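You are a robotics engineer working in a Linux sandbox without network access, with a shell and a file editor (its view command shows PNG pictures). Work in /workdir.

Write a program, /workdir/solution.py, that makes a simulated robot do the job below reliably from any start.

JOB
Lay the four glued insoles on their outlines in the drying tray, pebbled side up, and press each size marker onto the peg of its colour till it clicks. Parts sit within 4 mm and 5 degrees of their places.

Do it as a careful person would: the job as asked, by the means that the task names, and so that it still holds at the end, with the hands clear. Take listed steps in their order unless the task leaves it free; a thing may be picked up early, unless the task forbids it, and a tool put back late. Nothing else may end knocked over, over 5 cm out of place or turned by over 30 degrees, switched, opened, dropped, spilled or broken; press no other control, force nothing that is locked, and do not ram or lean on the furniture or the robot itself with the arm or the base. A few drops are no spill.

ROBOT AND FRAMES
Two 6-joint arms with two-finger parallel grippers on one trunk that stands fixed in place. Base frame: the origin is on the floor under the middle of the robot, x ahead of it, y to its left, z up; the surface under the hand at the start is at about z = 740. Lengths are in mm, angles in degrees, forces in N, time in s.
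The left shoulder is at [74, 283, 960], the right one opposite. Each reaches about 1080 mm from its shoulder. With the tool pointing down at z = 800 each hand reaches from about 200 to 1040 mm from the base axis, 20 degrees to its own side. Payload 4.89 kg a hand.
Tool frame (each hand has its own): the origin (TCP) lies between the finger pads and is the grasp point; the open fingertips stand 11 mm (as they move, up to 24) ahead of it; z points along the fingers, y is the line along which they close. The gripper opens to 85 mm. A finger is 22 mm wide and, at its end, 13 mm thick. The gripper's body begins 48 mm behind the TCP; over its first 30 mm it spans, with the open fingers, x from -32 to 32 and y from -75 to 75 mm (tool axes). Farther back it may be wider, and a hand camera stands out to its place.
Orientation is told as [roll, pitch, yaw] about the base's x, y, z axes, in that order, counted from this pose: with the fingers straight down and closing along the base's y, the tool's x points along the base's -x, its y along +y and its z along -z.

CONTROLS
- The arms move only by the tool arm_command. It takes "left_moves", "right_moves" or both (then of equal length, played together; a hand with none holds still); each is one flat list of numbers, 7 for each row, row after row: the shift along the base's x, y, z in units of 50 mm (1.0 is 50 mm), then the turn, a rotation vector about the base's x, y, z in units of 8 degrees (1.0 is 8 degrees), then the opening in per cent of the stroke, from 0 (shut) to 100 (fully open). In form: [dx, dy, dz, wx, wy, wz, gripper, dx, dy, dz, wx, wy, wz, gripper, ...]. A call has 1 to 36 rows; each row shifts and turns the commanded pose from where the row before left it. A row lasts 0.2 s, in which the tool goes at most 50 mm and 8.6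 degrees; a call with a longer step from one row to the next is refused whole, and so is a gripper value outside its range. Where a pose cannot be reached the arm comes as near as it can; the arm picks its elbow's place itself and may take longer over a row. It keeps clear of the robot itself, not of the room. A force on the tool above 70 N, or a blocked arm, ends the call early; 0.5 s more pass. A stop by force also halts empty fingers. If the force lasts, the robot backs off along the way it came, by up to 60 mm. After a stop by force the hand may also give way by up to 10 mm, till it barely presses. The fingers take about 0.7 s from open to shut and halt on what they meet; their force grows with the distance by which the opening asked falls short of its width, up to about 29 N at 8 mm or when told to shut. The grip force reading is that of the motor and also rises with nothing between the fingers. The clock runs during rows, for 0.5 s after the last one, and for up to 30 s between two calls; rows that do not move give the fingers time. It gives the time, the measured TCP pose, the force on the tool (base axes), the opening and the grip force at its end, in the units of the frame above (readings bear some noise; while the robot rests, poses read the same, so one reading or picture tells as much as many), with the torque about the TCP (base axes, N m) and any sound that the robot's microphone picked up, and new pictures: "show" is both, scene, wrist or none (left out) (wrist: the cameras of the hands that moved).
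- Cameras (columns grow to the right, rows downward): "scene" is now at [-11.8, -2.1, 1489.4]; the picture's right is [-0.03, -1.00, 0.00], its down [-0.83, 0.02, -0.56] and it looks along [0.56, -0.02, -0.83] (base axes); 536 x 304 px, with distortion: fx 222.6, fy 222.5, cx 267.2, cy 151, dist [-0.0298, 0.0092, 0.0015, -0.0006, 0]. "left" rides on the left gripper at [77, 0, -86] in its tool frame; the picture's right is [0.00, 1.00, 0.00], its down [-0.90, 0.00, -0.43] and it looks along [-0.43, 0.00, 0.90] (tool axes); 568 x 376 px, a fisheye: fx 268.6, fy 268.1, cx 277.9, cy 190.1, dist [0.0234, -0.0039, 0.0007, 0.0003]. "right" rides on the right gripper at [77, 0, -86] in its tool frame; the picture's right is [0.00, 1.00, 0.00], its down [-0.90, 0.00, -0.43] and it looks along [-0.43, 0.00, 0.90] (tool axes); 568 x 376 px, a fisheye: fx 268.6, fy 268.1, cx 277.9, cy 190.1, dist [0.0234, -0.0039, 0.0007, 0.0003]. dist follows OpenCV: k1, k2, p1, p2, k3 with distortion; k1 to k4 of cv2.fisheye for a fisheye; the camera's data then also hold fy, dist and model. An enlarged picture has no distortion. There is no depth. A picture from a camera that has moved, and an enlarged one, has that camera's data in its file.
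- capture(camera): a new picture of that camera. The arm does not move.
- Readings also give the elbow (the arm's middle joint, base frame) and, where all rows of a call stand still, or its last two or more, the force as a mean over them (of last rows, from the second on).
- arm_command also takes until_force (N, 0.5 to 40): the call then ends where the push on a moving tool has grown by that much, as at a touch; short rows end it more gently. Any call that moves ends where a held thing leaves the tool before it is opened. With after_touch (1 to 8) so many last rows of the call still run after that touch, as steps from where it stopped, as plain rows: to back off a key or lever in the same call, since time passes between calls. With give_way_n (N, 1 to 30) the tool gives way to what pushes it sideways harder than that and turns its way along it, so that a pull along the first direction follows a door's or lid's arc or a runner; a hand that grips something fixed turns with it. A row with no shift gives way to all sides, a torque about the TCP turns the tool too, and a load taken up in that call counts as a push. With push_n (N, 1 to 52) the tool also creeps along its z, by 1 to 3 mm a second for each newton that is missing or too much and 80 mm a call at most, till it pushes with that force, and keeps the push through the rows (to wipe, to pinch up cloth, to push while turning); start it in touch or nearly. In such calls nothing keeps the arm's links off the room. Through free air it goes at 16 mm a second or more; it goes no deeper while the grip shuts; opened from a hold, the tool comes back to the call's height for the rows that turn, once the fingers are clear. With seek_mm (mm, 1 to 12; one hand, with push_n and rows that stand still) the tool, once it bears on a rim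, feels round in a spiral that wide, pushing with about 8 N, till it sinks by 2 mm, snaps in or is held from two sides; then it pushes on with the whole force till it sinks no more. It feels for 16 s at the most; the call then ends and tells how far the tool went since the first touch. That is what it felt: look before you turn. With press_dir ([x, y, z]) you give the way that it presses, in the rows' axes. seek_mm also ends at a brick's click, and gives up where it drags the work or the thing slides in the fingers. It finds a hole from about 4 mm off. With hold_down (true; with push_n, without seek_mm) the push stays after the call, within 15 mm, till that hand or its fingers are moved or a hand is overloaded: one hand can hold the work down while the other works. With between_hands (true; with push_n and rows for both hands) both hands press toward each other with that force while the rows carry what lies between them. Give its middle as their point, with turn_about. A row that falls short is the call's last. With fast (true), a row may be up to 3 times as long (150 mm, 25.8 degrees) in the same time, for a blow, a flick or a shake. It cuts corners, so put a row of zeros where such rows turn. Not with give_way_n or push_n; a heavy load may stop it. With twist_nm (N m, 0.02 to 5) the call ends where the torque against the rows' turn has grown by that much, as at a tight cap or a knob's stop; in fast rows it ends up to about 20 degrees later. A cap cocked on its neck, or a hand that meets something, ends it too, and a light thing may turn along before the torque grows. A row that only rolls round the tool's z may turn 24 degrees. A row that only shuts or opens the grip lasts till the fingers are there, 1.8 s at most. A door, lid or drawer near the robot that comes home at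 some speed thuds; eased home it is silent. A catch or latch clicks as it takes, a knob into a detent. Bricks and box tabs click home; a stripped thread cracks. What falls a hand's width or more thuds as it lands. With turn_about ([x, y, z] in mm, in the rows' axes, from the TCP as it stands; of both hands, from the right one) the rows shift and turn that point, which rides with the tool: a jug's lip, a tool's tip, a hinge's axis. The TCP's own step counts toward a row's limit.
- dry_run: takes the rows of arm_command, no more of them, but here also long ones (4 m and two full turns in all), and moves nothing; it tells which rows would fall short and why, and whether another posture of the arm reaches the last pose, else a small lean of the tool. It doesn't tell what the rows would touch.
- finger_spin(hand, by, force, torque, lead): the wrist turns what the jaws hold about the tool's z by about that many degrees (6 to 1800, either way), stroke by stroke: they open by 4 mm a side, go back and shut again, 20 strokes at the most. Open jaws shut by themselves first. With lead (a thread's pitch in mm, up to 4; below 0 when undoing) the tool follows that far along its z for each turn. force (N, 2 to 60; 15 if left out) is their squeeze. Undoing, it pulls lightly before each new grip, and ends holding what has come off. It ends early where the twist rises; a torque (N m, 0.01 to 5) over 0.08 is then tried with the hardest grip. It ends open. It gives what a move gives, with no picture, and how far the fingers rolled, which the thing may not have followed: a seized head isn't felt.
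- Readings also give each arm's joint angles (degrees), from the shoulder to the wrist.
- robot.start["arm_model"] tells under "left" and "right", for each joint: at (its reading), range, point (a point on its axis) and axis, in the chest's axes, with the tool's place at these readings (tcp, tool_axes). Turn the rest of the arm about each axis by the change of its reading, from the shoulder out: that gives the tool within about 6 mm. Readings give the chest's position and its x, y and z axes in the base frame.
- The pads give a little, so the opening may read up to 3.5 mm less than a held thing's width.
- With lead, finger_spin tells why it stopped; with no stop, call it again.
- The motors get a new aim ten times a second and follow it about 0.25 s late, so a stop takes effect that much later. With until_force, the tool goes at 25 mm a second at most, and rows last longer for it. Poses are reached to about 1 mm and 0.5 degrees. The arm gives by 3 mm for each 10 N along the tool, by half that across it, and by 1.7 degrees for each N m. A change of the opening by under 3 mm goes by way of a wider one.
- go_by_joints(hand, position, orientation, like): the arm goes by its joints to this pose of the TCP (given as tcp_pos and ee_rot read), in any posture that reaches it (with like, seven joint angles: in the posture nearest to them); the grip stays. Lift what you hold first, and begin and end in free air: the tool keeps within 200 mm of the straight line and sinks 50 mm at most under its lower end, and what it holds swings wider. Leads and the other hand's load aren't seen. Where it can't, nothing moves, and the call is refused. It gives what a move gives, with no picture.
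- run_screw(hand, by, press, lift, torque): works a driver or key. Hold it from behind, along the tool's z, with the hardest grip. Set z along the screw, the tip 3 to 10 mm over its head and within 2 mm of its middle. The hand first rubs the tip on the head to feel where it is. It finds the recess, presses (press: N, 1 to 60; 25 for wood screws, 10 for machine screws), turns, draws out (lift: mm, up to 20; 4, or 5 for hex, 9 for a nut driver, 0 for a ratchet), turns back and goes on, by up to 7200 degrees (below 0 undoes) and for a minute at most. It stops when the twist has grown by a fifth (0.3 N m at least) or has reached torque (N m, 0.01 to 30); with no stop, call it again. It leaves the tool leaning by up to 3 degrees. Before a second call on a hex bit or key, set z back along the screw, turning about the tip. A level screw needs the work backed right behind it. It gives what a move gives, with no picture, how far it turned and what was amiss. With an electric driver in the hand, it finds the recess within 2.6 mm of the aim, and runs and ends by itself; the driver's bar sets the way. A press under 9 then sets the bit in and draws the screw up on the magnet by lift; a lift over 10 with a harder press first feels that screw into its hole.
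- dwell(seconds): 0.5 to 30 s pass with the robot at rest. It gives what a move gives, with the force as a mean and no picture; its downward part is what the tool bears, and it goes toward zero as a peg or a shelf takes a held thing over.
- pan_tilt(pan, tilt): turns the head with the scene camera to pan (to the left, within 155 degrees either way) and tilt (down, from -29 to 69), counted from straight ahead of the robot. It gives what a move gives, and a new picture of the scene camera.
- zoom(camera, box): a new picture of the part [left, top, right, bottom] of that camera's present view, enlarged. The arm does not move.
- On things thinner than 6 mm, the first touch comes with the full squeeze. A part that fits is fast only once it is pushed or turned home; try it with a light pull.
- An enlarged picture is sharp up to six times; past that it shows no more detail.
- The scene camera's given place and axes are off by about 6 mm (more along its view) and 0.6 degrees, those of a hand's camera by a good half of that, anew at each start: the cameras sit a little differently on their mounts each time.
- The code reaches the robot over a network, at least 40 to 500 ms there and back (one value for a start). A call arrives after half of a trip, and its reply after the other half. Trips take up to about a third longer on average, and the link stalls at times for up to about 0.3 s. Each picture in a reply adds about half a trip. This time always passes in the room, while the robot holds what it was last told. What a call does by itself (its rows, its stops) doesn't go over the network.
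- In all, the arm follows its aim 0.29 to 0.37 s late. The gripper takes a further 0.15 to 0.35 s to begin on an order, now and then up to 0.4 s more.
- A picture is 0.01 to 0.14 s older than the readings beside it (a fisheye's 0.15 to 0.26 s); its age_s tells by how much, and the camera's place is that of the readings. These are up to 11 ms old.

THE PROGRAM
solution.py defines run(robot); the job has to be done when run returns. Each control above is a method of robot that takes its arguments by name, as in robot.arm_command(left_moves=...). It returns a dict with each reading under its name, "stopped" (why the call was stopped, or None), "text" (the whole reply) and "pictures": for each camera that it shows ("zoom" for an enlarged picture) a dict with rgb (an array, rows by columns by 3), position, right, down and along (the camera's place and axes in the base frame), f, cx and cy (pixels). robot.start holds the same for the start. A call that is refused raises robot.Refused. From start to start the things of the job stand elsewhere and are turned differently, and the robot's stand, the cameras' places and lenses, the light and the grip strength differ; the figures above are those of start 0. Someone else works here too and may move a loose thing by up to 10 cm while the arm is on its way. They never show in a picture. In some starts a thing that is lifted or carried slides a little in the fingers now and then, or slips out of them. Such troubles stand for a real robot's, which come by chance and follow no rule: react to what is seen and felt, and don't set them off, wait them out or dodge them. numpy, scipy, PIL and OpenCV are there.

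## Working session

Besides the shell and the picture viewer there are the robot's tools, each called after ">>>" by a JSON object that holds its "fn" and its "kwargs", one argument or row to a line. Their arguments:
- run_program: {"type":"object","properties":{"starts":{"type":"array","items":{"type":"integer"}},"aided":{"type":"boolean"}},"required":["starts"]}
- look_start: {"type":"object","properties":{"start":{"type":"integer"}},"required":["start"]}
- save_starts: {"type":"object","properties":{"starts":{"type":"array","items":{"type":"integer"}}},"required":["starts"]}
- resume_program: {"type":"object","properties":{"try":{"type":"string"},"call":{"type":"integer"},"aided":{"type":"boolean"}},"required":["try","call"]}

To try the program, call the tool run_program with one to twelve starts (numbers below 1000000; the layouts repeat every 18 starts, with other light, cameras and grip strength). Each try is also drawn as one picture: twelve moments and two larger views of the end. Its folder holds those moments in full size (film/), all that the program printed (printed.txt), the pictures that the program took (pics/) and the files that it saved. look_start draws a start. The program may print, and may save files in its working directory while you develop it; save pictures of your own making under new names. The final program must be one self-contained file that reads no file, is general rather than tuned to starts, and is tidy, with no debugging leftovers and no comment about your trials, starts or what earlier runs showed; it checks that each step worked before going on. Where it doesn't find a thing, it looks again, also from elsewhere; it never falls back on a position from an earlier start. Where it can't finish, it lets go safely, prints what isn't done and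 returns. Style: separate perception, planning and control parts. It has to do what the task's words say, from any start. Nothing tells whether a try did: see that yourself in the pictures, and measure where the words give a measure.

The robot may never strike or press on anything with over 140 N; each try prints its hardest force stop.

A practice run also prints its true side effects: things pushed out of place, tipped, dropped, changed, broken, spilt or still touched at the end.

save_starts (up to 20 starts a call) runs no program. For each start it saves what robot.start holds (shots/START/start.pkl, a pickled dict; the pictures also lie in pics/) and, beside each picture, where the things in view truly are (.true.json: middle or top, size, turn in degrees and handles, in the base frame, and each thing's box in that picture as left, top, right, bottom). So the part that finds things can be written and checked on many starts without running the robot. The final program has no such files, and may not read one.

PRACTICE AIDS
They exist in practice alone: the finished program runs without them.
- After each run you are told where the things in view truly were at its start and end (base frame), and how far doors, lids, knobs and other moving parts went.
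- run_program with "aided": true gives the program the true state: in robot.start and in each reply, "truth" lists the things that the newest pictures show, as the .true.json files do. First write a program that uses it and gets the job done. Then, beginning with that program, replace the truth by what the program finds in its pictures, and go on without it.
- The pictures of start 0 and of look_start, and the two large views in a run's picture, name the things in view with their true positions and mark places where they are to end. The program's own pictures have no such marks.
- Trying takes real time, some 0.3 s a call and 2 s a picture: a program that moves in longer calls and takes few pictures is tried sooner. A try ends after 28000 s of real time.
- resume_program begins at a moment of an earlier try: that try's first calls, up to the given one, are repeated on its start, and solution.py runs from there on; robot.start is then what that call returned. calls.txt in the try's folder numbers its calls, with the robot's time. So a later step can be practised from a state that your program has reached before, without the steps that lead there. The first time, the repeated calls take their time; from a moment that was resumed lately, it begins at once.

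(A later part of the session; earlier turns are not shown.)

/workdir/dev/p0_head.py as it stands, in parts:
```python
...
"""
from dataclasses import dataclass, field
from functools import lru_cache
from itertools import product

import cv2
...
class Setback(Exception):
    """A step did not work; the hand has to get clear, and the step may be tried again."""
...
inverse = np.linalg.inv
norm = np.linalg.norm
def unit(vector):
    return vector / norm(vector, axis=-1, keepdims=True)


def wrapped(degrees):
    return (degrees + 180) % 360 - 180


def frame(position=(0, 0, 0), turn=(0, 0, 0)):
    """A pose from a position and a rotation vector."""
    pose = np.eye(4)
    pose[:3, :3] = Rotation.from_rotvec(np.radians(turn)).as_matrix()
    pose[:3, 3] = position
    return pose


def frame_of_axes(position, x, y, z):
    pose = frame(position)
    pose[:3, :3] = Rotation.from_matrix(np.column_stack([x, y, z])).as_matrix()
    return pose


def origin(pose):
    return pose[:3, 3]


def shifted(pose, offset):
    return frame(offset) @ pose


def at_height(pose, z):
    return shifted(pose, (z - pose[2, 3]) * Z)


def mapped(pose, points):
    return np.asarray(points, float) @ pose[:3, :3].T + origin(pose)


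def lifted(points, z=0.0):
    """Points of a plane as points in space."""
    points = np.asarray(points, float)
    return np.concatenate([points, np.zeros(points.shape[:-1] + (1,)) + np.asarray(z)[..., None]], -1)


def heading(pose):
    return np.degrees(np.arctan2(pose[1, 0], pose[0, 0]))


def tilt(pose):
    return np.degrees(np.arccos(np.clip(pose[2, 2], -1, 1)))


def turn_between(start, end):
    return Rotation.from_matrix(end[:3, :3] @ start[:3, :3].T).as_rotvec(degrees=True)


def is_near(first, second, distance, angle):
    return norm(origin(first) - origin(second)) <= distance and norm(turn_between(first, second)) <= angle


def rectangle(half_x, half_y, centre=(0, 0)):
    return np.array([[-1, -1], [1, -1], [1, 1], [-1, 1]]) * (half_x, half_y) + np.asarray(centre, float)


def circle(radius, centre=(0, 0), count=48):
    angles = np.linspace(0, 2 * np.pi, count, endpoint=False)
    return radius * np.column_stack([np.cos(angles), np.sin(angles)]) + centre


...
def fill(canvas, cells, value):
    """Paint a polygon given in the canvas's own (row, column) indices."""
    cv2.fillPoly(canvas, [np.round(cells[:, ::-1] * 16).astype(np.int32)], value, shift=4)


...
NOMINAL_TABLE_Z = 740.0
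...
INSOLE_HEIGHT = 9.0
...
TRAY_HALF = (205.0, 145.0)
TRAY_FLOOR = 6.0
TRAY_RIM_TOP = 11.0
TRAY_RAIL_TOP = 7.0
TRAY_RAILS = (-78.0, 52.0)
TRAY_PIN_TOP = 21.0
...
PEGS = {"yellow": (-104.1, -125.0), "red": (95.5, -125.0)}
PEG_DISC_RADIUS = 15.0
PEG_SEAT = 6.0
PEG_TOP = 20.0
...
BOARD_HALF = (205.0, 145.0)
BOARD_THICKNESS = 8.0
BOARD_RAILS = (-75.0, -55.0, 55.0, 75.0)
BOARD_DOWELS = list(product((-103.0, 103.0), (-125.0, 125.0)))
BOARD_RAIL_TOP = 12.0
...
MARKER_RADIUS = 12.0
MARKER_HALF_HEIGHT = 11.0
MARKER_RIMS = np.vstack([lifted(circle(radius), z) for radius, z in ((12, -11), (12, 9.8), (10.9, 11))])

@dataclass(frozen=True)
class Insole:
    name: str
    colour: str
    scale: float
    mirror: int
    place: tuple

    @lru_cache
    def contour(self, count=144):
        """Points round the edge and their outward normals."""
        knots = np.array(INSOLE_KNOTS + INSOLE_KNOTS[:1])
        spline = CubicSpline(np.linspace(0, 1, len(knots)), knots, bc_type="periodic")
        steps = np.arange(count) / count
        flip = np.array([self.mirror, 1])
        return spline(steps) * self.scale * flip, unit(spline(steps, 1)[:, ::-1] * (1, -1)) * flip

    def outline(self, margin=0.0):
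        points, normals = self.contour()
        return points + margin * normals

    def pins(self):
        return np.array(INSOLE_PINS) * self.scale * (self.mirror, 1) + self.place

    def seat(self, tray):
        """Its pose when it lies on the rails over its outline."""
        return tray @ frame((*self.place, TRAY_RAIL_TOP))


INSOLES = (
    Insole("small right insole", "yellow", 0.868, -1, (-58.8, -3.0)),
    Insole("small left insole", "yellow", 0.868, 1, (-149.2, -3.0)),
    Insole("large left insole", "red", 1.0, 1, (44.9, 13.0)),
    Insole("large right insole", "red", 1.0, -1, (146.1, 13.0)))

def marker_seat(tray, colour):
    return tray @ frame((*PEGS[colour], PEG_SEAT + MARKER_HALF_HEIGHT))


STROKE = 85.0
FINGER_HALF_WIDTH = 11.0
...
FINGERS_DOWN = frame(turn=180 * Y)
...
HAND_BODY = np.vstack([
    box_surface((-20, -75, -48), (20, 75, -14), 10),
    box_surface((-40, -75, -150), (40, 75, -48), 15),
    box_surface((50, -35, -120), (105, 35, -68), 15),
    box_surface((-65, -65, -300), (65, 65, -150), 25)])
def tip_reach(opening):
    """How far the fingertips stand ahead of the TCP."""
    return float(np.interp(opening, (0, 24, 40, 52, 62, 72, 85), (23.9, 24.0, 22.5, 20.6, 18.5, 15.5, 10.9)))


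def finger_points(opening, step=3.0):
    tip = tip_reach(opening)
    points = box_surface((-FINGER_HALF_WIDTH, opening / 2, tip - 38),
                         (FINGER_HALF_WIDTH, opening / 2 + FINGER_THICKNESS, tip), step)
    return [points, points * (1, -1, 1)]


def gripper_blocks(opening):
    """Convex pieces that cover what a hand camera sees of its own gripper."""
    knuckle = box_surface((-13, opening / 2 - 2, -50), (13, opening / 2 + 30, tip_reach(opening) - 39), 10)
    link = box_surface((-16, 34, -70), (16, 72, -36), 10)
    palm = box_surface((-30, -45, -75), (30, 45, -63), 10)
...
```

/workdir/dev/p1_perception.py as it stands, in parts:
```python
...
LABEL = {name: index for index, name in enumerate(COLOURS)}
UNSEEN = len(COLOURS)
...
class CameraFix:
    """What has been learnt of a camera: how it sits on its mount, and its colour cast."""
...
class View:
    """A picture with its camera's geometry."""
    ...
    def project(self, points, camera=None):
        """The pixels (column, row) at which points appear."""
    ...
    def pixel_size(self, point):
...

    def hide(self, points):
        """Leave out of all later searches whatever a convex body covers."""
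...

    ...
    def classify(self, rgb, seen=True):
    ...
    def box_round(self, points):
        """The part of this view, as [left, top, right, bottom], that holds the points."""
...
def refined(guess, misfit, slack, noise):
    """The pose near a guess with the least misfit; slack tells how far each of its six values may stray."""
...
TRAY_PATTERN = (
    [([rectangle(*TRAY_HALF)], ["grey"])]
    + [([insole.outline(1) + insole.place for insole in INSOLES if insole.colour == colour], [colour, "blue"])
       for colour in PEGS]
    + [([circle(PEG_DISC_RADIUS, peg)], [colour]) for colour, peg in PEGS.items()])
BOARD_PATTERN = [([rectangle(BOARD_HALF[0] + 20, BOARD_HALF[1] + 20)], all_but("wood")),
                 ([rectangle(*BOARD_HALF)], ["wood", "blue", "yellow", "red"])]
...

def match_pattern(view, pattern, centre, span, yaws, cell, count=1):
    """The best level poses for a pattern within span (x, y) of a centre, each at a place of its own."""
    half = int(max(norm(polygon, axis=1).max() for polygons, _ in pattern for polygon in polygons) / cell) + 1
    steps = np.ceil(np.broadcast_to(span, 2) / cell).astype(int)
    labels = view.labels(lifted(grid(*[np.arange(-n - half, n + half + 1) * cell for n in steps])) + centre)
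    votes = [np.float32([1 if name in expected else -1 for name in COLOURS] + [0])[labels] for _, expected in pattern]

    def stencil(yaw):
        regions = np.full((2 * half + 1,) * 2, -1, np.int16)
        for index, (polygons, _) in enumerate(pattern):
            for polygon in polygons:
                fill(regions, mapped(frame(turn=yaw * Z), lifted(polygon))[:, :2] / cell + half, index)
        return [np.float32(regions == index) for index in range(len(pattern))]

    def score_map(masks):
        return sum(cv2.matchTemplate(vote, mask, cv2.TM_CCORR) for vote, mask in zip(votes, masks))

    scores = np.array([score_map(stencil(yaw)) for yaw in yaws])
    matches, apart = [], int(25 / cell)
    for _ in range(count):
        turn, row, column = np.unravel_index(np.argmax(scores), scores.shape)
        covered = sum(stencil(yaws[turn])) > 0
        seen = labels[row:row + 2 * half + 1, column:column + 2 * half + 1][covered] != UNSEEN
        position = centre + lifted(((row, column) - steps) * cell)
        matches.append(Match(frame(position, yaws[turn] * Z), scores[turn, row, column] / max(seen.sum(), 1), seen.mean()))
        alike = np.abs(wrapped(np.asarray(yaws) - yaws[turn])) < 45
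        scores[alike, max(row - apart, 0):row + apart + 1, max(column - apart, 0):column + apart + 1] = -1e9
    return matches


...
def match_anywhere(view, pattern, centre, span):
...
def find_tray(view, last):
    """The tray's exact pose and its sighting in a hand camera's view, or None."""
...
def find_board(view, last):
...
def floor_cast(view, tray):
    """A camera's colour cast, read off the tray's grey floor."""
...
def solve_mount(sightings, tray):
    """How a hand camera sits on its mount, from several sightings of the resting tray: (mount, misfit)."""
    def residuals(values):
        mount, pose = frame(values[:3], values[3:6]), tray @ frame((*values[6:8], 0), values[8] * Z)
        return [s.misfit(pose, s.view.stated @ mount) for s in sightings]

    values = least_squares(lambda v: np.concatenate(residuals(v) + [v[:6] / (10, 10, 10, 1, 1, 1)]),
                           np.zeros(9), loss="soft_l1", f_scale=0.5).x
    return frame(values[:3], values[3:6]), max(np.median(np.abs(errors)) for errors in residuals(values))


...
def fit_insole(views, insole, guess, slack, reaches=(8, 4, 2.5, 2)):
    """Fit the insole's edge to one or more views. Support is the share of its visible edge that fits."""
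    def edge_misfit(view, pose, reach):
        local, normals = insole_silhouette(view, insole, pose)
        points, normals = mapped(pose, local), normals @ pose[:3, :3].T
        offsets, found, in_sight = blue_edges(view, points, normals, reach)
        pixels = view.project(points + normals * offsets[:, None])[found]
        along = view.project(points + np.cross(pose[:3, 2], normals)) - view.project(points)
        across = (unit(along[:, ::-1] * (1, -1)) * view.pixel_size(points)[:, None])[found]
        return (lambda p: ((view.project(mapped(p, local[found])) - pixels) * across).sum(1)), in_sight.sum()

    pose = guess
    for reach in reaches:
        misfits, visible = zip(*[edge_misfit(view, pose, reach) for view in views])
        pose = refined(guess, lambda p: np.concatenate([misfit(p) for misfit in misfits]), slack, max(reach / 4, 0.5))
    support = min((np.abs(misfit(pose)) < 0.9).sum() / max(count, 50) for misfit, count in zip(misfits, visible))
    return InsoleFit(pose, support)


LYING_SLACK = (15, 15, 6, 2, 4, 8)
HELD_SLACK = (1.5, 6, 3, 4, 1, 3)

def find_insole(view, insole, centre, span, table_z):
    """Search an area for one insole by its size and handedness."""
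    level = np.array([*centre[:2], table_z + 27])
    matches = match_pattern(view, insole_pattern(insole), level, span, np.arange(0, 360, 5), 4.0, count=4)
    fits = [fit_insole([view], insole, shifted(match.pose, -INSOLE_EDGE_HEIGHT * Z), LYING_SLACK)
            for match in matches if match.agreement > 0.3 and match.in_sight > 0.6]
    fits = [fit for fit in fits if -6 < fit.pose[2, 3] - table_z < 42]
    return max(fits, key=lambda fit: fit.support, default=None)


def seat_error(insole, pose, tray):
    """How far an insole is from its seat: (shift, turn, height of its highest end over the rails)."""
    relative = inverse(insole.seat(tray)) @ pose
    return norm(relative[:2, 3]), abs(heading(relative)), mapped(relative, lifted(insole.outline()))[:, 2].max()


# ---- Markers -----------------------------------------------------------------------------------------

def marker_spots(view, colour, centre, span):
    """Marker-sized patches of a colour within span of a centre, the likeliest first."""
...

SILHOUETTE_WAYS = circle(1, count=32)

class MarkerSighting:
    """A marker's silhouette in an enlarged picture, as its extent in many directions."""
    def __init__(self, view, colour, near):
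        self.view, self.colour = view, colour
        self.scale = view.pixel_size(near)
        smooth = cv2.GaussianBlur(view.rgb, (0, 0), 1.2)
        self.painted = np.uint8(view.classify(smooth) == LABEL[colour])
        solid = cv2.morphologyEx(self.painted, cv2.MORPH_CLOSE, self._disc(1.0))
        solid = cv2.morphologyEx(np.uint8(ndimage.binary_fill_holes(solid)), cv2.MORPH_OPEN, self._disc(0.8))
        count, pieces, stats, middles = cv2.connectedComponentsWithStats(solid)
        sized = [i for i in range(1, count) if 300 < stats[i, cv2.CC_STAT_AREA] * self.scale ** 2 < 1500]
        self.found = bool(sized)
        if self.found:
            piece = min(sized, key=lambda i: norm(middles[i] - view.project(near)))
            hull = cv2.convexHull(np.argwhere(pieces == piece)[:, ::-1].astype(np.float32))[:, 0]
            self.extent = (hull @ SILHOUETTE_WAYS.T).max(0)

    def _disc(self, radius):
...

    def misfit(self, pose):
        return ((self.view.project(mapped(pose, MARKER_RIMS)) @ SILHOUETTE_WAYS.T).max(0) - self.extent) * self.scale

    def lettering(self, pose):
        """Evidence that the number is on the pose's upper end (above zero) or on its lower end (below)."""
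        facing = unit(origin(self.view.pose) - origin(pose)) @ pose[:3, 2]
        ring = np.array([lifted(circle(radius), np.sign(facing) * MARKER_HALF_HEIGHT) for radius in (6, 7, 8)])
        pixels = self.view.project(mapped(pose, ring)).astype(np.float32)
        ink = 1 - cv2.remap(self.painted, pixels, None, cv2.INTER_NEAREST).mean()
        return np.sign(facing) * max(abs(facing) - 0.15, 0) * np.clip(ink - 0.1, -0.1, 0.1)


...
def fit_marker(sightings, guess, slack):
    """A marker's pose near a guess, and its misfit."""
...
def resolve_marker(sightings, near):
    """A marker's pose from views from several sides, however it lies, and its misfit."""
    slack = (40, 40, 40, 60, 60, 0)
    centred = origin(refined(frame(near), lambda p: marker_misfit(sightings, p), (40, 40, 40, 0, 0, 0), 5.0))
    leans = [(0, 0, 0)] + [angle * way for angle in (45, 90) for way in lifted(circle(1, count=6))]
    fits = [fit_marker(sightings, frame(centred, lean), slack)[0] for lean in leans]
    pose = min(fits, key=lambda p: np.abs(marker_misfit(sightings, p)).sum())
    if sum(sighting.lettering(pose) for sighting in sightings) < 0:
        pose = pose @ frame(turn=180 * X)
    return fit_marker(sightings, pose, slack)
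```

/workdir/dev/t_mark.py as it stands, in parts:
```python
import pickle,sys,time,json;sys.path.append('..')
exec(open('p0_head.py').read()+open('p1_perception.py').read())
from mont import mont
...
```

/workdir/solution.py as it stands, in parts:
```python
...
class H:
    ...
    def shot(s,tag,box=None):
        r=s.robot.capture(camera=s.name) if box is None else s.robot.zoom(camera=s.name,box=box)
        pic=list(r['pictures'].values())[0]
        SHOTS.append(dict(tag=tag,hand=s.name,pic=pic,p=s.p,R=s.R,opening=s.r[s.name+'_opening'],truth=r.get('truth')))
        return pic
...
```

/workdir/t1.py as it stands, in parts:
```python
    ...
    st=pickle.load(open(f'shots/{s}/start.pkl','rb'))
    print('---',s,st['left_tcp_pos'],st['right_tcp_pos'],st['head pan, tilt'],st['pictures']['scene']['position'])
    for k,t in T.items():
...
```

View /workdir/pics/a.png

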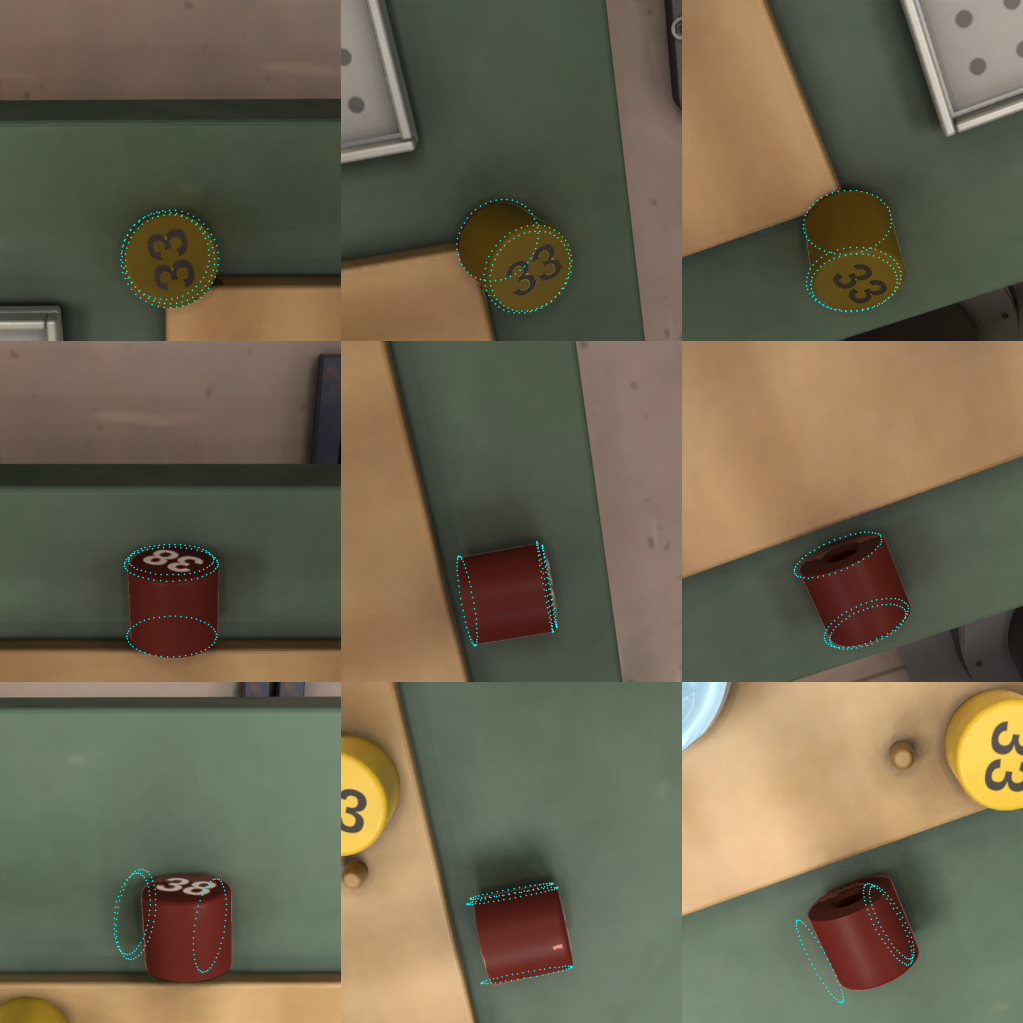

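```bash
cd /workdir/dev; python3 - <<'E'
s=open('p0_head.py').read()
s=s.replace('''from dataclasses import dataclass, field
from functools import lru_cache
from itertools import product
''','''import heapq
from dataclasses import dataclass, field, replace
from functools import lru_cache
from itertools import chain, count, islice, product
''')
s=s.replace('def circle(radius, centre=(0, 0), count=48):\n    angles = np.linspace(0, 2 * np.pi, count, endpoint=False)','def circle(radius, centre=(0, 0), corners=48):\n    angles = np.linspace(0, 2 * np.pi, corners, endpoint=False)')
s=s.replace('def contour(self, count=144):','def contour(self, corners=144):').replace('np.arange(count) / count','np.arange(corners) / corners')
s=s.replace('''def marker_seat(tray, colour):
    return tray @ frame((*PEGS[colour], PEG_SEAT + MARKER_HALF_HEIGHT))
''','''@dataclass(frozen=True)
class Marker:
    name: str
    colour: str

    def seat(self, tray):
        """Its pose when it is clicked on to its peg."""
        return tray @ frame((*PEGS[self.colour], PEG_SEAT + MARKER_HALF_HEIGHT))


MARKERS = (Marker("yellow marker", "yellow"), Marker("red marker", "red"))
''')
s=s.replace('''    def seat(self, tray):
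        """Its pose when it lies on the rails over its outline."""
        return tray @ frame((*self.place, TRAY_RAIL_TOP))
''','''    def seat(self, tray):
        """Its pose when it lies on the rails over its outline."""
        return tray @ frame((*self.place, TRAY_RAIL_TOP))

    def body(self):
        return np.vstack([lifted(self.outline(), z) for z in (0, INSOLE_HEIGHT)])
''')
s=s.replace('''        return tray @ frame((*PEGS[self.colour], PEG_SEAT + MARKER_HALF_HEIGHT))
''','''        return tray @ frame((*PEGS[self.colour], PEG_SEAT + MARKER_HALF_HEIGHT))

    def body(self):
        return MARKER_RIMS
''')
open('p0_head.py','w').write(s)

s=open('p1_perception.py').read()
s=s.replace('cell, count=1):','cell, wanted=1):').replace('for _ in range(count):','for _ in range(wanted):').replace('4.0, count=4)','4.0, wanted=4)')
s=s.replace('''/ max(count, 50) for misfit, count in zip(misfits, visible))''','''/ max(total, 50) for misfit, total in zip(misfits, visible))''')
a=s.index('LYING_SLACK = ');b=s.index('def find_insole')
s=s[:a]+'''LYING_SLACK = (15, 15, 6, 3, 5, 8)
FLAT_SLACK = (5, 5, 0, 0, 0, 4)
PINCHED_SLACK = (1.5, 3, 0, 0, 0, 2)
SLIPPED_SLACK = (1.5, 8, 4, 8, 1.5, 4)


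def lying_insole(views, insole, guess, levels):
    """An insole's pose from views from two sides; one that lies level at a known height is put there."""
    free = fit_insole(views, insole, guess, LYING_SLACK)
    level = min(levels, key=lambda z: abs(z - free.pose[2, 3]))
    if tilt(free.pose) > 4 or abs(level - free.pose[2, 3]) > 2.5:
        return free
    flat = fit_insole(views, insole, frame((*origin(free.pose)[:2], level), heading(free.pose) * Z), FLAT_SLACK, (3, 2))
    return flat if flat.support > free.support - 0.08 else free


def held_insole(view, insole, expected):
    """The pose of an insole in the fingers, where it may have slid."""
    firm = fit_insole([view], insole, expected, PINCHED_SLACK)
    if firm.support > 0.9:
        return firm
    slipped = fit_insole([view], insole, expected, SLIPPED_SLACK, (12, 8, 4, 2.5, 2))
    return slipped if slipped.support > firm.support + 0.05 else firm


'''+s[b:]
a=s.index('def seat_error');b=s.index('# ---- Markers')
s=s[:a]+'''def is_seated(insole, pose, tray):
    relative = inverse(insole.seat(tray)) @ pose
    highest = mapped(relative, lifted(insole.outline()))[:, 2].max()
    return norm(relative[:2, 3]) < 3 and abs(heading(relative)) < 3 and highest < 4


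'''+s[b:]
s=s.replace('SILHOUETTE_WAYS = circle(1, count=32)','SILHOUETTE_WAYS = circle(1, corners=32)').replace('circle(1, count=6)','circle(1, corners=6)')
s=s.replace('''        self.view, self.colour = view, colour
        self.scale = view.pixel_size(near)
        smooth = cv2.GaussianBlur(view.rgb, (0, 0), 1.2)
        self.painted = np.uint8(view.classify(smooth) == LABEL[colour])
        solid = cv2.morphologyEx(self.painted, cv2.MORPH_CLOSE, self._disc(1.0))
''','''        self.view = view
        self.scale = view.pixel_size(near)
        labels = view.classify(cv2.GaussianBlur(view.rgb, (0, 0), 1.2))
        self.ink = np.uint8((labels != LABEL[colour]) & (labels != UNSEEN))
        solid = cv2.morphologyEx(np.uint8(labels == LABEL[colour]), cv2.MORPH_CLOSE, self._disc(1.0))
''')
s=s.replace('''        count, pieces, stats, middles = cv2.connectedComponentsWithStats(solid)
        sized = [i for i in range(1, count)''','''        total, pieces, stats, middles = cv2.connectedComponentsWithStats(solid)
        sized = [i for i in range(1, total)''')
s=s.replace('''    def misfit(self, pose):
        return ((self.view.project(mapped(pose, MARKER_RIMS))''','''    def misfit(self, pose, shape=MARKER_RIMS):
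        return ((self.view.project(mapped(pose, shape))''')
s=s.replace('''        ring = np.array([lifted(circle(radius), np.sign(facing) * MARKER_HALF_HEIGHT) for radius in (6, 7, 8)])
        pixels = self.view.project(mapped(pose, ring)).astype(np.float32)
        ink = 1 - cv2.remap(self.painted, pixels, None, cv2.INTER_NEAREST).mean()
''','''        face = np.array([lifted(circle(radius), np.sign(facing) * MARKER_HALF_HEIGHT) for radius in range(3, 9)])
        pixels = self.view.project(mapped(pose, face)).astype(np.float32)
        ink = cv2.remap(self.ink, pixels, None, cv2.INTER_NEAREST).mean()
''')
s=s.replace('''        pose = pose @ frame(turn=180 * X)
    return fit_marker(sightings, pose, slack)
''','''        pose = pose @ frame(turn=180 * X)
    pose, misfit = fit_marker(sightings, pose, slack)
    if tilt(pose) < 7:
        return fit_marker(sightings, frame(origin(pose)), (5, 5, 5, 0, 0, 0))
    level = unit(np.cross(Z, pose[:3, 2]) + 1e-6 * Y)
    return frame_of_axes(origin(pose), np.cross(level, pose[:3, 2]), level, pose[:3, 2]), misfit


def shows_mounted(view, marker, tray):
    """Whether an enlarged picture shows a marker down on the disc round its peg."""
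    seat = marker.seat(tray)
    shape = np.vstack([MARKER_RIMS, lifted(circle(PEG_DISC_RADIUS), -PEG_SEAT - MARKER_HALF_HEIGHT)])
    sighting = MarkerSighting(view, marker.colour, origin(seat))
    return sighting.found and np.percentile(np.abs(sighting.misfit(seat, shape)), 85) < 1.8
''')
open('p1_perception.py','w').write(s)
E
cat > p2_planning.py <<'E'
# ======================================================================================================
# Planning
# ======================================================================================================

@dataclass
class Workplace:
    """Where everything was last seen, and which parts are in their places."""
    table_z: float = NOMINAL_TABLE_Z
    tray: np.ndarray = None
    board: np.ndarray = None
    loose: dict = field(default_factory=dict)
    done: set = field(default_factory=set)

    def pose_of(self, part):
        return part.seat(self.tray) if part in self.done else self.loose.get(part)

    def move_board(self, board):
        """Take a new pose for the board; the loose parts keep their places beside it."""
        change = board @ inverse(self.board)
        self.board, self.loose = board, {part: change @ pose for part, pose in self.loose.items()}

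    def insole_levels(self):
        return [self.table_z + z for z in (0, TRAY_FLOOR + TRAY_RAIL_TOP, BOARD_THICKNESS + BOARD_RAIL_TOP)]

    def prisms(self, without):
        """Everything on the table but one part, each as the corners of its top."""
        half_x, half_y = TRAY_HALF
        tray = [(rectangle(*TRAY_HALF), 0)]
        tray += [(rectangle(half_x, 2, (0, side * (half_y - 2))), TRAY_RIM_TOP - TRAY_FLOOR) for side in (1, -1)]
        tray += [(rectangle(2, half_y, (side * (half_x - 2), 0)), TRAY_RIM_TOP - TRAY_FLOOR) for side in (1, -1)]
        tray += [(rectangle(half_x, 2, (0, y)), TRAY_RAIL_TOP) for y in TRAY_RAILS]
        tray += [(circle(2.5, pin), TRAY_PIN_TOP) for insole in INSOLES for pin in insole.pins()]
        tray += [(circle(5, peg), PEG_TOP) for peg in PEGS.values()]
        board = [(rectangle(*BOARD_HALF), 0)]
        board += [(rectangle(BOARD_HALF[0], 5, (0, y)), BOARD_RAIL_TOP) for y in BOARD_RAILS]
        board += [(circle(4, dowel), BOARD_RAIL_TOP) for dowel in BOARD_DOWELS]
        for pose, shapes in ((self.tray, tray), (self.board, board)):
            yield from (mapped(pose, lifted(polygon, top)) for polygon, top in shapes)
        for part in INSOLES + MARKERS:
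            if part != without and self.pose_of(part) is not None:
                points = mapped(self.pose_of(part), part.body())
                yield lifted(cv2.convexHull(np.float32(points[:, :2]))[:, 0], points[:, 2].max() + 4)


class Relief:
    """The height of everything on the table, to tell how much room the hand has."""
    MARGINS = ((5, 0.0), (3, 0.5), (2, 2.0), (1, 5.0))

    def __init__(self, place, without):
        prisms = sorted(place.prisms(without), key=lambda prism: prism[:, 2].max())
        corners = np.vstack(prisms)[:, :2]
        self.corner = corners.min(0) - 300
        height = np.full((np.ptp(corners, axis=0) + 600).astype(int), place.table_z, np.float32)
        for prism in prisms:
            fill(height, prism[:, :2] - self.corner, prism[:, 2].max())
        # The leaflet stands behind the work, so the hand keeps over a slope there.
        behind = np.arange(len(height)) + self.corner[0] - corners[:, 0].max() - 10
        height = np.maximum(height, np.float32(place.table_z + np.minimum(1.5 * behind, 280))[:, None])
        self.grown = [cv2.dilate(height, cv2.getStructuringElement(cv2.MORPH_ELLIPSE, (2 * margin + 1,) * 2))
                      + margin * 0.75 for margin, _ in self.MARGINS]

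    def crowding(self, tool, width, opening):
        """A cost for the hand at a pose with its fingers between two openings; infinite where it would touch."""
        points = mapped(tool, hand_points(round(width), round(opening)))
        rows, columns = np.clip(np.round(points[:, :2] - self.corner), 0, np.array(self.grown[0].shape) - 1).astype(int).T
        return next((cost for grown, (_, cost) in zip(self.grown, self.MARGINS)
                     if (points[:, 2] >= grown[rows, columns]).all()), np.inf)


@lru_cache
def hand_points(width, opening):
    return np.vstack(finger_points(width, 2.5) + finger_points(opening, 2.5) + [HAND_BODY])


# ---- Arms --------------------------------------------------------------------------------------------

def tool_pose(position, yaw, lean=(0, 0, 0)):
    return frame(position, lean) @ frame(turn=yaw * Z) @ FINGERS_DOWN


def lean_and_yaw(tool):
    axis = np.cross(-Z, tool[:3, 2])
    lean = axis / max(norm(axis), 1e-9) * np.degrees(np.arctan2(norm(axis), -tool[2, 2]))
    return lean, heading(frame(turn=-lean) @ tool @ FINGERS_DOWN)


class Arm:
    """What an arm reaches, and by which way."""
    SIDE_OFFSET, WRIST_LINK, WRIST_TO_TCP = 134.0, 100.0, 242.0
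    STRETCH = (130.0, 230.0, 770.0, 803.0)
    ROLL_LIMIT = 166.0

    def __init__(self, name, start):
        self.name = name
        self.base = np.add(start["chest position"], start["arm_model"][name]["point"][0])
        self.side = np.sign(self.base[1])

    def azimuth(self, point):
        """The direction of the arm's plane when its wrist is over a point."""
        x, y = (point - self.base)[:2]
        return np.degrees(np.arctan2(y, x) + self.side * np.arcsin(min(self.SIDE_OFFSET / np.hypot(x, y), 1)))

    def wrist(self, tool):
        return origin(tool) - self.WRIST_TO_TCP * tool[:3, 2]

    def strain(self, tool):
        """A cost for how near a pose is to the arm's limits; infinite beyond them."""
        wrist, angle = self.wrist(tool), np.radians(self.azimuth(self.wrist(tool)))
        across = np.array([-np.sin(angle), np.cos(angle), 0])
        link = unit(np.cross(tool[:3, 2], across))
        forearm_end = wrist - self.WRIST_LINK * link
        stretch = norm(np.cross(forearm_end - self.base, across))
        roll = abs(np.degrees(np.arctan2(tool[:3, 1] @ link, tool[:3, 1] @ np.cross(link, tool[:3, 2]))))
        cramped = norm((wrist - self.base)[:2]) < self.SIDE_OFFSET + 25 or forearm_end[2] < NOMINAL_TABLE_Z + 120
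        if cramped or roll > self.ROLL_LIMIT:
            return np.inf
        return roll / 360 + np.interp(stretch, self.STRETCH, (3, 0, 0, 3), left=np.inf, right=np.inf)

    def viewpoint(self, target, yaw, distance, lean=(0, 0, 0)):
        """A pose with the fingers aimed at a target from a distance, leaning further where reach needs it."""
        outward = np.cross(-Z, unit(lifted((target - self.base)[:2])))
        poses = [(abs(extra) / 10, tool_pose(target, yaw, lean + extra * outward) @ frame(-distance * Z))
                 for extra in range(-32, 33, 8)]
        cost, pose = min(((cost + self.strain(pose), pose) for cost, pose in poses), key=lambda pair: pair[0])
        return pose if np.isfinite(cost) else None

    def unwound(self, tool):
        """The tool's lean, and its yaw counted so that the last joint stays inside its range."""
        (lean, yaw), azimuth = lean_and_yaw(tool), self.azimuth(self.wrist(tool))
        return np.append(lean, azimuth + wrapped(yaw - azimuth))

    def sweep(self, start, end, step, pivot=(0, 0, 0)):
        """Legs of poses, each eased in and out, that carry a point of the tool straight to its new place."""
        first, last = [np.append(mapped(tool, pivot), self.unwound(tool)) for tool in (start, end)]
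        turn = norm((last - first)[3:6]) + abs((last - first)[6])
        rows = 1.5 * max(norm((last - first)[:3]) / step + turn * norm(pivot) / 57 / step, turn / min(8.0, step / 4))
        legs = int(rows // 30) + 1
        times = np.linspace(0, 1, int(rows / legs) + 4)[1:]
        for leg in range(legs):
            values = first + np.outer((leg + times ** 2 * (3 - 2 * times)) / legs, last - first)
            yield [tool_pose(v[:3], v[6], v[3:6]) @ frame(-np.asarray(pivot)) for v in values]

    def rest_pose(self):
        position = self.base + (370, self.side * 210, 90)
        return tool_pose(position, self.azimuth(position))


# ---- Grasps and transfers ----------------------------------------------------------------------------

@dataclass
class Grasp:
    """The tool's pose in a part's frame, the width that it shuts on, and its opening on the way in."""
    tool: np.ndarray
    width: float
    opening: float


@dataclass
class Transfer:
    grasp: Grasp
    pick: np.ndarray
    arm: Arm = None
    place: np.ndarray = None
    to_seat: bool = True


RELEASE_GAP = 8.0


def pinch_at(contact, yaw, lean, width, depth):
    """The tool's pose, leaning about the line of closing, with the fingertips a depth beyond a point."""
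    return tool_pose(contact, yaw) @ frame(turn=lean * Y) @ frame((depth - tip_reach(width)) * Z)


def waist_pinch(insole, station):
    """How flat pads come to rest on an insole's edges round a station: (width, middle, turn)."""
    def pinch(turn):
        pads = frame((0, station, 0), turn * Z)
        edge = mapped(inverse(pads), lifted(insole.contour(1440)[0]))
        across = edge[np.abs(edge[:, 1]) < FINGER_HALF_WIDTH, 0]
        return np.ptp(across), mapped(pads, (across.max() + across.min()) / 2 * X), turn

    return min(map(pinch, np.arange(-15, 15.1, 0.5)), key=lambda result: result[0])


@lru_cache
def insole_grasps(insole):
    """Grasps with their costs, all by the edges and so clear of the glue."""
    grasps = []
    for station in (-31, -21, -43, -55, -67):
        width, middle, turn = waist_pinch(insole, station * insole.scale)
        for yaw, lean, depth, gap in product((90, -90), (0, 8, -8, 15, -15), (3, 1.5, 0, -2), (16, 8)):
            cost = abs(station + 31) / 12 + (yaw < 0) / 2 + abs(lean) / 10 + (3 - depth) * 0.6 + (16 - gap) / 4
            grasps.append((cost, Grasp(pinch_at(middle, yaw + turn, lean, width, depth), width, width + gap)))
    return grasps


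@lru_cache
def marker_grasps(upright):
    """Grasps with their costs. A marker that is not upright has its y level, and the fingers close along it."""
    width = 2 * MARKER_RADIUS
    if upright:
        choices = product(range(0, 360, 15), (0, 8, -8, 16, -16), (7, 4, 0, -3), (0,), (18, 8))
    else:
        choices = product((0, 180), range(-180, 180, 10), (7, 5, 3), (0, 4, -4), (18, 8))
    return [((abs(lean) / 10 if upright else 0) + (7 - depth) * 0.3 + abs(offset) / 10 + (18 - gap) / 5,
             Grasp(pinch_at(offset * Z, yaw, lean, width, depth), width, width + gap))
            for yaw, lean, depth, offset, gap in choices]


def leaning_cost(tool):
    lean = norm(lean_and_yaw(tool)[0])
    return (lean / 35) ** 2 if lean < 62 else np.inf


def cheapest_first(options, *stages):
    """Complete (cost, option) pairs stage by stage; a stage gives the ways to go on and their added costs."""
    order = count()
    queue = sorted((cost, next(order), 0, option) for cost, option in options)
    while queue:
        cost, _, level, option = heapq.heappop(queue)
        if level == len(stages):
            yield option
            continue
        for extra, successor in stages[level](option):
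            if np.isfinite(extra):
                heapq.heappush(queue, (cost + extra, next(order), level + 1, successor))


def transfers(arms, relief, pose, grasps, goals):
    """The ways to take a part from its pose to one of its goals, the best first. Arms come with their costs."""
    def pick(grasp):
        tool = pose @ grasp.tool
        yield leaning_cost(tool), Transfer(grasp, tool)

    def room_at_pick(plan):
        yield relief.crowding(plan.pick, plan.grasp.width, plan.grasp.opening), plan

    def choose_arm(plan):
        return ((cost + arm.strain(plan.pick), replace(plan, arm=arm)) for cost, arm in arms)

    def choose_goal(plan):
        return ((cost, replace(plan, place=goal @ plan.grasp.tool)) for cost, goal in goals(plan.grasp))

    def reach_at_place(plan):
        spin = abs(plan.arm.unwound(plan.place)[3] - plan.arm.unwound(plan.pick)[3])
        yield leaning_cost(plan.place) + plan.arm.strain(plan.place) + spin / 120, plan

    def room_at_place(plan):
        yield relief.crowding(plan.place, plan.grasp.width, plan.grasp.width + RELEASE_GAP), plan

    return cheapest_first(grasps, pick, room_at_pick, choose_arm, choose_goal, reach_at_place, room_at_place)


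def insole_transfers(arms, place, insole):
    return transfers(arms, Relief(place, insole), place.loose[insole], insole_grasps(insole),
                     lambda grasp: [(0, insole.seat(place.tray))])


def marker_transfers(arms, place, marker):
    """Ways on to the peg for an upright marker; then ways to stand it on the empty board for a new grasp."""
    def on_peg(grasp):
        closing = np.degrees(np.arctan2(grasp.tool[1, 1], grasp.tool[0, 1]))
        return [(abs(askew) / 15, marker.seat(place.tray) @ frame(turn=(end + askew - closing) * Z))
                for end, askew in product((0, 180), (0, 20, -20))]

    def on_board(grasp):
        lean = lean_and_yaw(grasp.tool)[0]
        tips = [0, 10, 20, 28] if norm(lean) < 105 else [norm(lean) - 45]
        for tip, x, yaw in product(tips, range(-150, 151, 75), range(0, 360, 45)):
            if tip <= norm(lean):
                turned = frame(turn=yaw * Z) @ frame(turn=-tip * lean / max(norm(lean), 1e-9))
                goal = place.board @ shifted(turned, (x, 0, -mapped(turned, MARKER_RIMS)[:, 2].min()))
                yield min(tip / 16, 2) ** 2 + norm(origin(goal) - origin(place.tray)) / 300, goal

    pose, relief = place.loose[marker], Relief(place, marker)
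    upright = tilt(pose) < 1
    direct = transfers(arms, relief, pose, marker_grasps(True), on_peg) if upright else []
    staged = (replace(plan, to_seat=False) for plan in transfers(arms, relief, pose, marker_grasps(upright), on_board))
    return chain(islice(direct, 8), staged)


def marker_route(place, start):
    """Points from a marker's place to the lane between the pegs, away from the table's edge and round the glue."""
    route = []
    x, y, _ = mapped(inverse(place.board), start)
    if abs(x) < BOARD_HALF[0] and abs(y) > 100:
        route.append(mapped(place.board, (x, np.copysign(100, y), 0)))
    x, y, _ = mapped(inverse(place.tray), route[0] if route else start)
    lane, side = PEGS["red"][1], np.copysign(TRAY_HALF[0] + 25, x)
    if y > lane and (abs(x) > TRAY_HALF[0] or y > TRAY_HALF[1]):
        corners = [(side, y)] if abs(x) < abs(side) else []
        route += list(mapped(place.tray, lifted(corners + [(side, lane)])))
    return route + [mapped(place.tray, (-8, lane, 0))]


E
cat > p3_control.py <<'E'
# ======================================================================================================
# Control
# ======================================================================================================

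# Longest steps of a row, and heights over the table.
FREE_STEP, CARRY_STEP, CLOSE_STEP = 40.0, 24.0, 10.0
TRAVEL_HEIGHT = 100.0
INSOLE_CARRY_HEIGHT = 60.0
MARKER_CARRY_HEIGHT = 54.0


class Hand:
    """One arm's moves, fingers and camera."""

    def __init__(self, robot, name):
        self.robot, self.name = robot, name
        self.arm = Arm(name, robot.start)
        self.fix = CameraFix()
        self.reading = robot.start
        self.asked_opening = STROKE

    def read(self, key):
        return np.array(self.reading[f"{self.name}_{key}"])

    @property
    def pose(self):
        turn = Rotation.from_euler("xyz", self.read("ee_rot"), degrees=True).as_rotvec(degrees=True)
        return frame(self.read("tcp_pos"), turn) @ FINGERS_DOWN

    def heard_click(self):
        return any(word in str(self.reading.get("heard")) for word in ("snap", "click"))

    def holds(self, grasp):
        return self.asked_opening == 0 and abs(self.read("opening") - grasp.width) < 5

    def moves(self, poses):
        rows = [(*(origin(end) - origin(start)) / 50, *turn_between(start, end) / 8, 100 * self.asked_opening / STROKE)
                for start, end in zip([self.pose] + poses, poses)]
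        return {f"{self.name}_moves": [float(value) for row in rows for value in row]}

    def play(self, poses, **options):
        self.reading = self.robot.arm_command(**self.moves(poses), **options)
        return self.reading["stopped"]

    def can_follow(self, goals):
        poses = []
        for start, end in zip([self.pose] + goals, goals):
            sweep = list(chain(*self.arm.sweep(start, end, FREE_STEP)))
            poses += sweep[::-len(sweep) // 8][::-1]
        return "fall short" not in self.robot.dry_run(**self.moves(poses))["text"]

    def move(self, goal, step=FREE_STEP, pivot=(0, 0, 0)):
        for leg in self.arm.sweep(self.pose, goal, step, pivot):
            stopped = self.play(leg + leg[-1:])
            if stopped:
                raise Setback(f"a move was cut short: {stopped}")
        if not is_near(self.pose, goal, 6, 3):
            raise Setback(f"the {self.name} hand did not arrive")

    def settle(self, goal):
        """Go to a pose close by, and correct what the arm misses it by."""
        for _ in range(3):
            if is_near(self.pose, goal, 0.5, 0.25):
                break
            self.move(goal, CLOSE_STEP)

    def rise(self, z, step=FREE_STEP):
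        if self.pose[2, 3] < z - 5:
            self.move(at_height(self.pose, z), step)

    def travel(self, goal, floor):
        """Go to a pose, crossing the table no lower than the floor."""
        self.rise(floor)
        self.move(at_height(goal, max(goal[2, 3], floor)))
        if goal[2, 3] < floor - 1:
            self.move(goal, CARRY_STEP)

    def feel(self, goal, force):
        """Go slowly toward a pose close by; tells whether a force stopped the hand."""
        start, offset = self.pose, origin(goal) - origin(self.pose)
        shares = np.linspace(0, 1, min(int(norm(offset) / 2.5) + 2, 36))[1:]
        return bool(self.play([shifted(start, share * offset) for share in shares], until_force=force))

    def seek_down(self, force):
        self.play([self.pose] * 3, push_n=force, seek_mm=5, press_dir=[0, 0, -1])

    def set_opening(self, opening):
        self.asked_opening = min(opening, STROKE)
        self.play([self.pose])

    def park(self, table_z):
        if not is_near(self.pose, self.arm.rest_pose(), 20, 10):
            self.travel(self.arm.rest_pose(), table_z + 2 * TRAVEL_HEIGHT)

    def look(self):
        view = View(self.robot.capture(camera=self.name)["pictures"][self.name], self.fix)
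        for block in gripper_blocks(self.read("opening")):
            view.hide(mapped(self.pose, block))
        return view

    def look_closely(self, point):
        """An enlarged picture of what lies round a point."""
        wide = View(self.robot.start["pictures"][self.name], self.fix)
        column, row = wide.project(point, self.pose @ self.camera_in_tool() @ self.fix.mount)
        left, top = np.clip((column - 60, row - 60), 0, np.array(wide.clear.shape[::-1]) - 120).astype(int)
        box = [int(left), int(top), int(left + 120), int(top + 120)]
        return View(self.robot.zoom(camera=self.name, box=box)["pictures"]["zoom"], self.fix)

    @lru_cache
    def camera_in_tool(self):
        at_start = Hand(self.robot, self.name)
        return inverse(at_start.pose) @ View(self.robot.start["pictures"][self.name], self.fix).stated


class Observer:
    """Takes the cameras to where they see things, and keeps the workplace up to date."""

    def __init__(self, robot, hands, place):
        self.robot, self.hands, self.place = robot, hands, place
        self.head_fix = CameraFix()

    # ---- Head camera ----

    def survey(self):
        """Find the tray, the board and all loose parts roughly."""
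        for hand in self.hands:
            hand.park(self.place.table_z)
        self.place.loose = {}
        wide = self.find_furniture()
        for centre in (self.place.board, self.place.tray):
            if self.missing():
                box = wide.box_round(mapped(centre, lifted(rectangle(BOARD_HALF[0] + 130, BOARD_HALF[1] + 110))))
                self.search(View(self.robot.zoom(camera="scene", box=box)["pictures"]["zoom"], self.head_fix), centre)

    def find_furniture(self):
        ahead = np.array([520, 0, self.place.table_z])
        for pan, down in (self.robot.start["head pan, tilt"], (0, 55), (-25, 55), (20, 55), (0, 42), (0, 68)):
            view = View(self.robot.pan_tilt(pan=pan, tilt=down)["pictures"]["scene"], self.head_fix)
            tray = match_anywhere(view, TRAY_PATTERN, ahead + TRAY_FLOOR * Z, (280, 600))
            if tray.agreement < 0.5:
                continue
            self.head_fix.cast = view.cast = floor_cast(view, tray.pose)
            board = match_anywhere(view, BOARD_PATTERN, ahead + BOARD_THICKNESS * Z, (280, 600))
            if board.agreement > 0.7:
                self.place.tray, self.place.board = tray.pose, board.pose
                return view
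        raise Setback("the tray and the board are not in sight")

    def missing(self):
        return [part for part in INSOLES + MARKERS if self.place.pose_of(part) is None]

    def search(self, view, area):
        """Look for the missing parts on and round the board or the tray."""
        place, span = self.place, (250, 310)
        for part in self.missing():
            if part in INSOLES:
                fit = find_insole(view, part, origin(area), span, place.table_z)
                if fit and fit.support > 0.7:
                    place.loose[part] = fit.pose
            else:
                spots = self.loose_marker_spots(view, part, origin(area), span)
                if spots:
                    place.loose[part] = frame(spots[0])

    def loose_marker_spots(self, view, marker, centre, span):
        spots = marker_spots(view, marker.colour, np.array([*centre[:2], self.place.table_z + 15]), span)
        return [spot for spot in spots if norm(spot - origin(marker.seat(self.place.tray))) > 22]

    # ---- Hand cameras ----

    def engage(self, hand):
        """Make a hand ready for work: the other one out of its way, its camera calibrated."""
        for other in self.hands:
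            if other is not hand:
                other.park(self.place.table_z)
        if not hand.fix.calibrated:
            self.calibrate(hand)
        return hand

    def hand_for(self, point):
        """The hand that is best placed to look at a point."""
        def cost(hand):
            pose = hand.arm.viewpoint(point, hand.arm.azimuth(point), 100)
            return np.inf if pose is None else norm(lean_and_yaw(pose)[0]) + 25 * (not hand.fix.calibrated)

        hand = min(self.hands, key=cost)
        if np.isinf(cost(hand)):
            raise Setback("it lies out of reach")
        return self.engage(hand)

    def aim(self, hand, target, yaw, distance, lean=(0, 0, 0)):
        """Take a hand's camera to a viewpoint; tells whether it could."""
        pose = hand.arm.viewpoint(target, yaw, distance, lean)
        if pose is None or not hand.can_follow([pose]):
            return False
        hand.travel(pose, min(pose[2, 3], self.place.table_z + TRAVEL_HEIGHT))
        return True

    def calibrate(self, hand):
        """Learn how a hand's camera sits on its mount by viewing the tray's dots from all round."""
        place = self.place
        for _ in range(3):
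            toward_arm = lifted((hand.arm.base - origin(place.tray))[:2])
            target = origin(place.tray) + unit(toward_arm) * np.clip(norm(toward_arm) - 650, -60, 140)
            sightings = []
            for turn, distance, lean in ((0, 150, 0), (65, 110, 20), (135, 150, 0), (0, 90, -20), (-65, 150, 20), (-135, 110, -20)):
                if self.aim(hand, target, hand.arm.azimuth(target) + turn, distance, lean * X):
                    view = hand.look()
                    hand.fix.cast = view.cast = floor_cast(view, place.tray)
                    found = find_tray(view, place.tray)
                    if found:
                        place.tray = found[0]
                        sightings.append(found[1])
            if len(sightings) >= 4:
                mount, tray, misfit = solve_mount(sightings, place.tray)
                if misfit < 0.35:
                    hand.fix.mount, hand.fix.calibrated, place.tray = mount, True, tray
                    return
        raise Setback(f"the {hand.name} camera could not be calibrated")

    def note_tray(self, view):
        found = find_tray(view, self.place.tray)
        if not found:
            raise Setback("the tray is not where it was")
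        self.place.tray = found[0]

    def note_surroundings(self, view, point):
        """Renew the poses of the board and the tray where they lie next to a point."""
        def is_next_to(pose):
            return (np.abs(mapped(inverse(pose), point)[:2]) < np.add(BOARD_HALF, 60)).all()

        board = find_board(view, self.place.board) if is_next_to(self.place.board) else None
        if board is not None:
            self.place.move_board(board)
        found = is_next_to(self.place.tray) and find_tray(view, self.place.tray)
        if found:
            self.place.tray = found[0]

    def last_seen(self, part):
        """Where to look for a part; one that the head camera missed is searched for from above."""
        for area in (self.place.board, self.place.tray):
            for x in (0, -120, 120):
                if self.place.pose_of(part) is None:
                    target = mapped(area, x * X)
                    hand = self.hand_for(target)
                    if self.aim(hand, target, 0, 220):
                        self.search(hand.look(), area)
        if self.place.pose_of(part) is None:
            raise Setback("it is not in sight")
        return self.place.pose_of(part)

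    def inspect_insole(self, insole):
        """Measure an insole's pose from two sides."""
        place, views = self.place, []
        hand = self.hand_for(origin(self.last_seen(insole)))
        for side in (-1, 1, 0):
            pose = place.loose[insole]
            azimuth = hand.arm.azimuth(origin(pose))
            yaw = azimuth + (heading(pose) + 180 - azimuth) % 180 - 90
            if len(views) == 2 or not self.aim(hand, origin(pose) + frame(turn=yaw * Z)[:3, :3] @ (-15, 45 * side, 0), yaw, 115):
                continue
            view = hand.look()
            if not views:
                self.note_surroundings(view, origin(pose))
            fit = fit_insole([view], insole, place.loose[insole], LYING_SLACK)
            if fit.support < 0.75:
                fit, views = find_insole(view, insole, origin(pose), 150, place.table_z), []
            if not fit or fit.support < 0.6:
                raise Setback("it is not where it was")
            place.loose[insole] = fit.pose
            views.append(view)
        fit = lying_insole(views, insole, place.loose[insole], place.insole_levels()) if views else None
        if not fit or fit.support < 0.7:
            raise Setback("its pose is unclear")
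        place.loose[insole] = fit.pose
        return fit.pose

    def inspect_marker(self, marker):
        """Measure a marker's pose from three sides."""
        place = self.place
        hand = self.hand_for(origin(self.last_seen(marker)))
        spot = origin(place.loose[marker])
        for _ in range(3):
            if not self.aim(hand, spot, hand.arm.azimuth(spot), 110):
                raise Setback("it lies out of reach")
            view = hand.look()
            self.note_surroundings(view, spot)
            spots = self.loose_marker_spots(view, marker, spot, 130)
            if not spots:
                raise Setback("it is not where it was")
            aimed, spot = spot, min(spots, key=lambda other: norm(other - spot))
            if norm(spot - aimed) < 30:
                break
        sightings = [MarkerSighting(hand.look_closely(spot), marker.colour, spot) for turn in (0, 110, -110)
                     if self.aim(hand, spot, hand.arm.azimuth(spot) + turn, 85)]
        sightings = [sighting for sighting in sightings if sighting.found]
        pose, misfit = resolve_marker(sightings, spot) if len(sightings) > 1 else (None, np.inf)
        if misfit > 1.3:
            raise Setback("its pose is unclear")
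        place.loose[marker] = pose

    def check_marker(self, marker):
        """Whether a marker sits on its peg."""
        peg = origin(marker.seat(self.place.tray))
        hand = self.hand_for(peg)
        for turn in (0, 90, -90):
            if self.aim(hand, peg, hand.arm.azimuth(peg) + turn, 75):
                self.note_tray(hand.look())
                if shows_mounted(hand.look_closely(peg), marker, self.place.tray):
                    return True
        return False


class Job:
    def __init__(self, robot):
        self.robot = robot
        self.place = Workplace()
        self.hands = [Hand(robot, "right"), Hand(robot, "left")]
        self.observer = Observer(robot, self.hands, self.place)
        self.in_hand = None

    def carry_out(self):
        self.attempt("survey", self.observer.survey)
        for _ in range(3):
            for part in INSOLES + MARKERS:
                if part not in self.place.done:
                    self.attempt(part.name, self.lay_insole if part in INSOLES else self.mount_marker, part)
            for part in INSOLES + MARKERS:
                if part in self.place.done:
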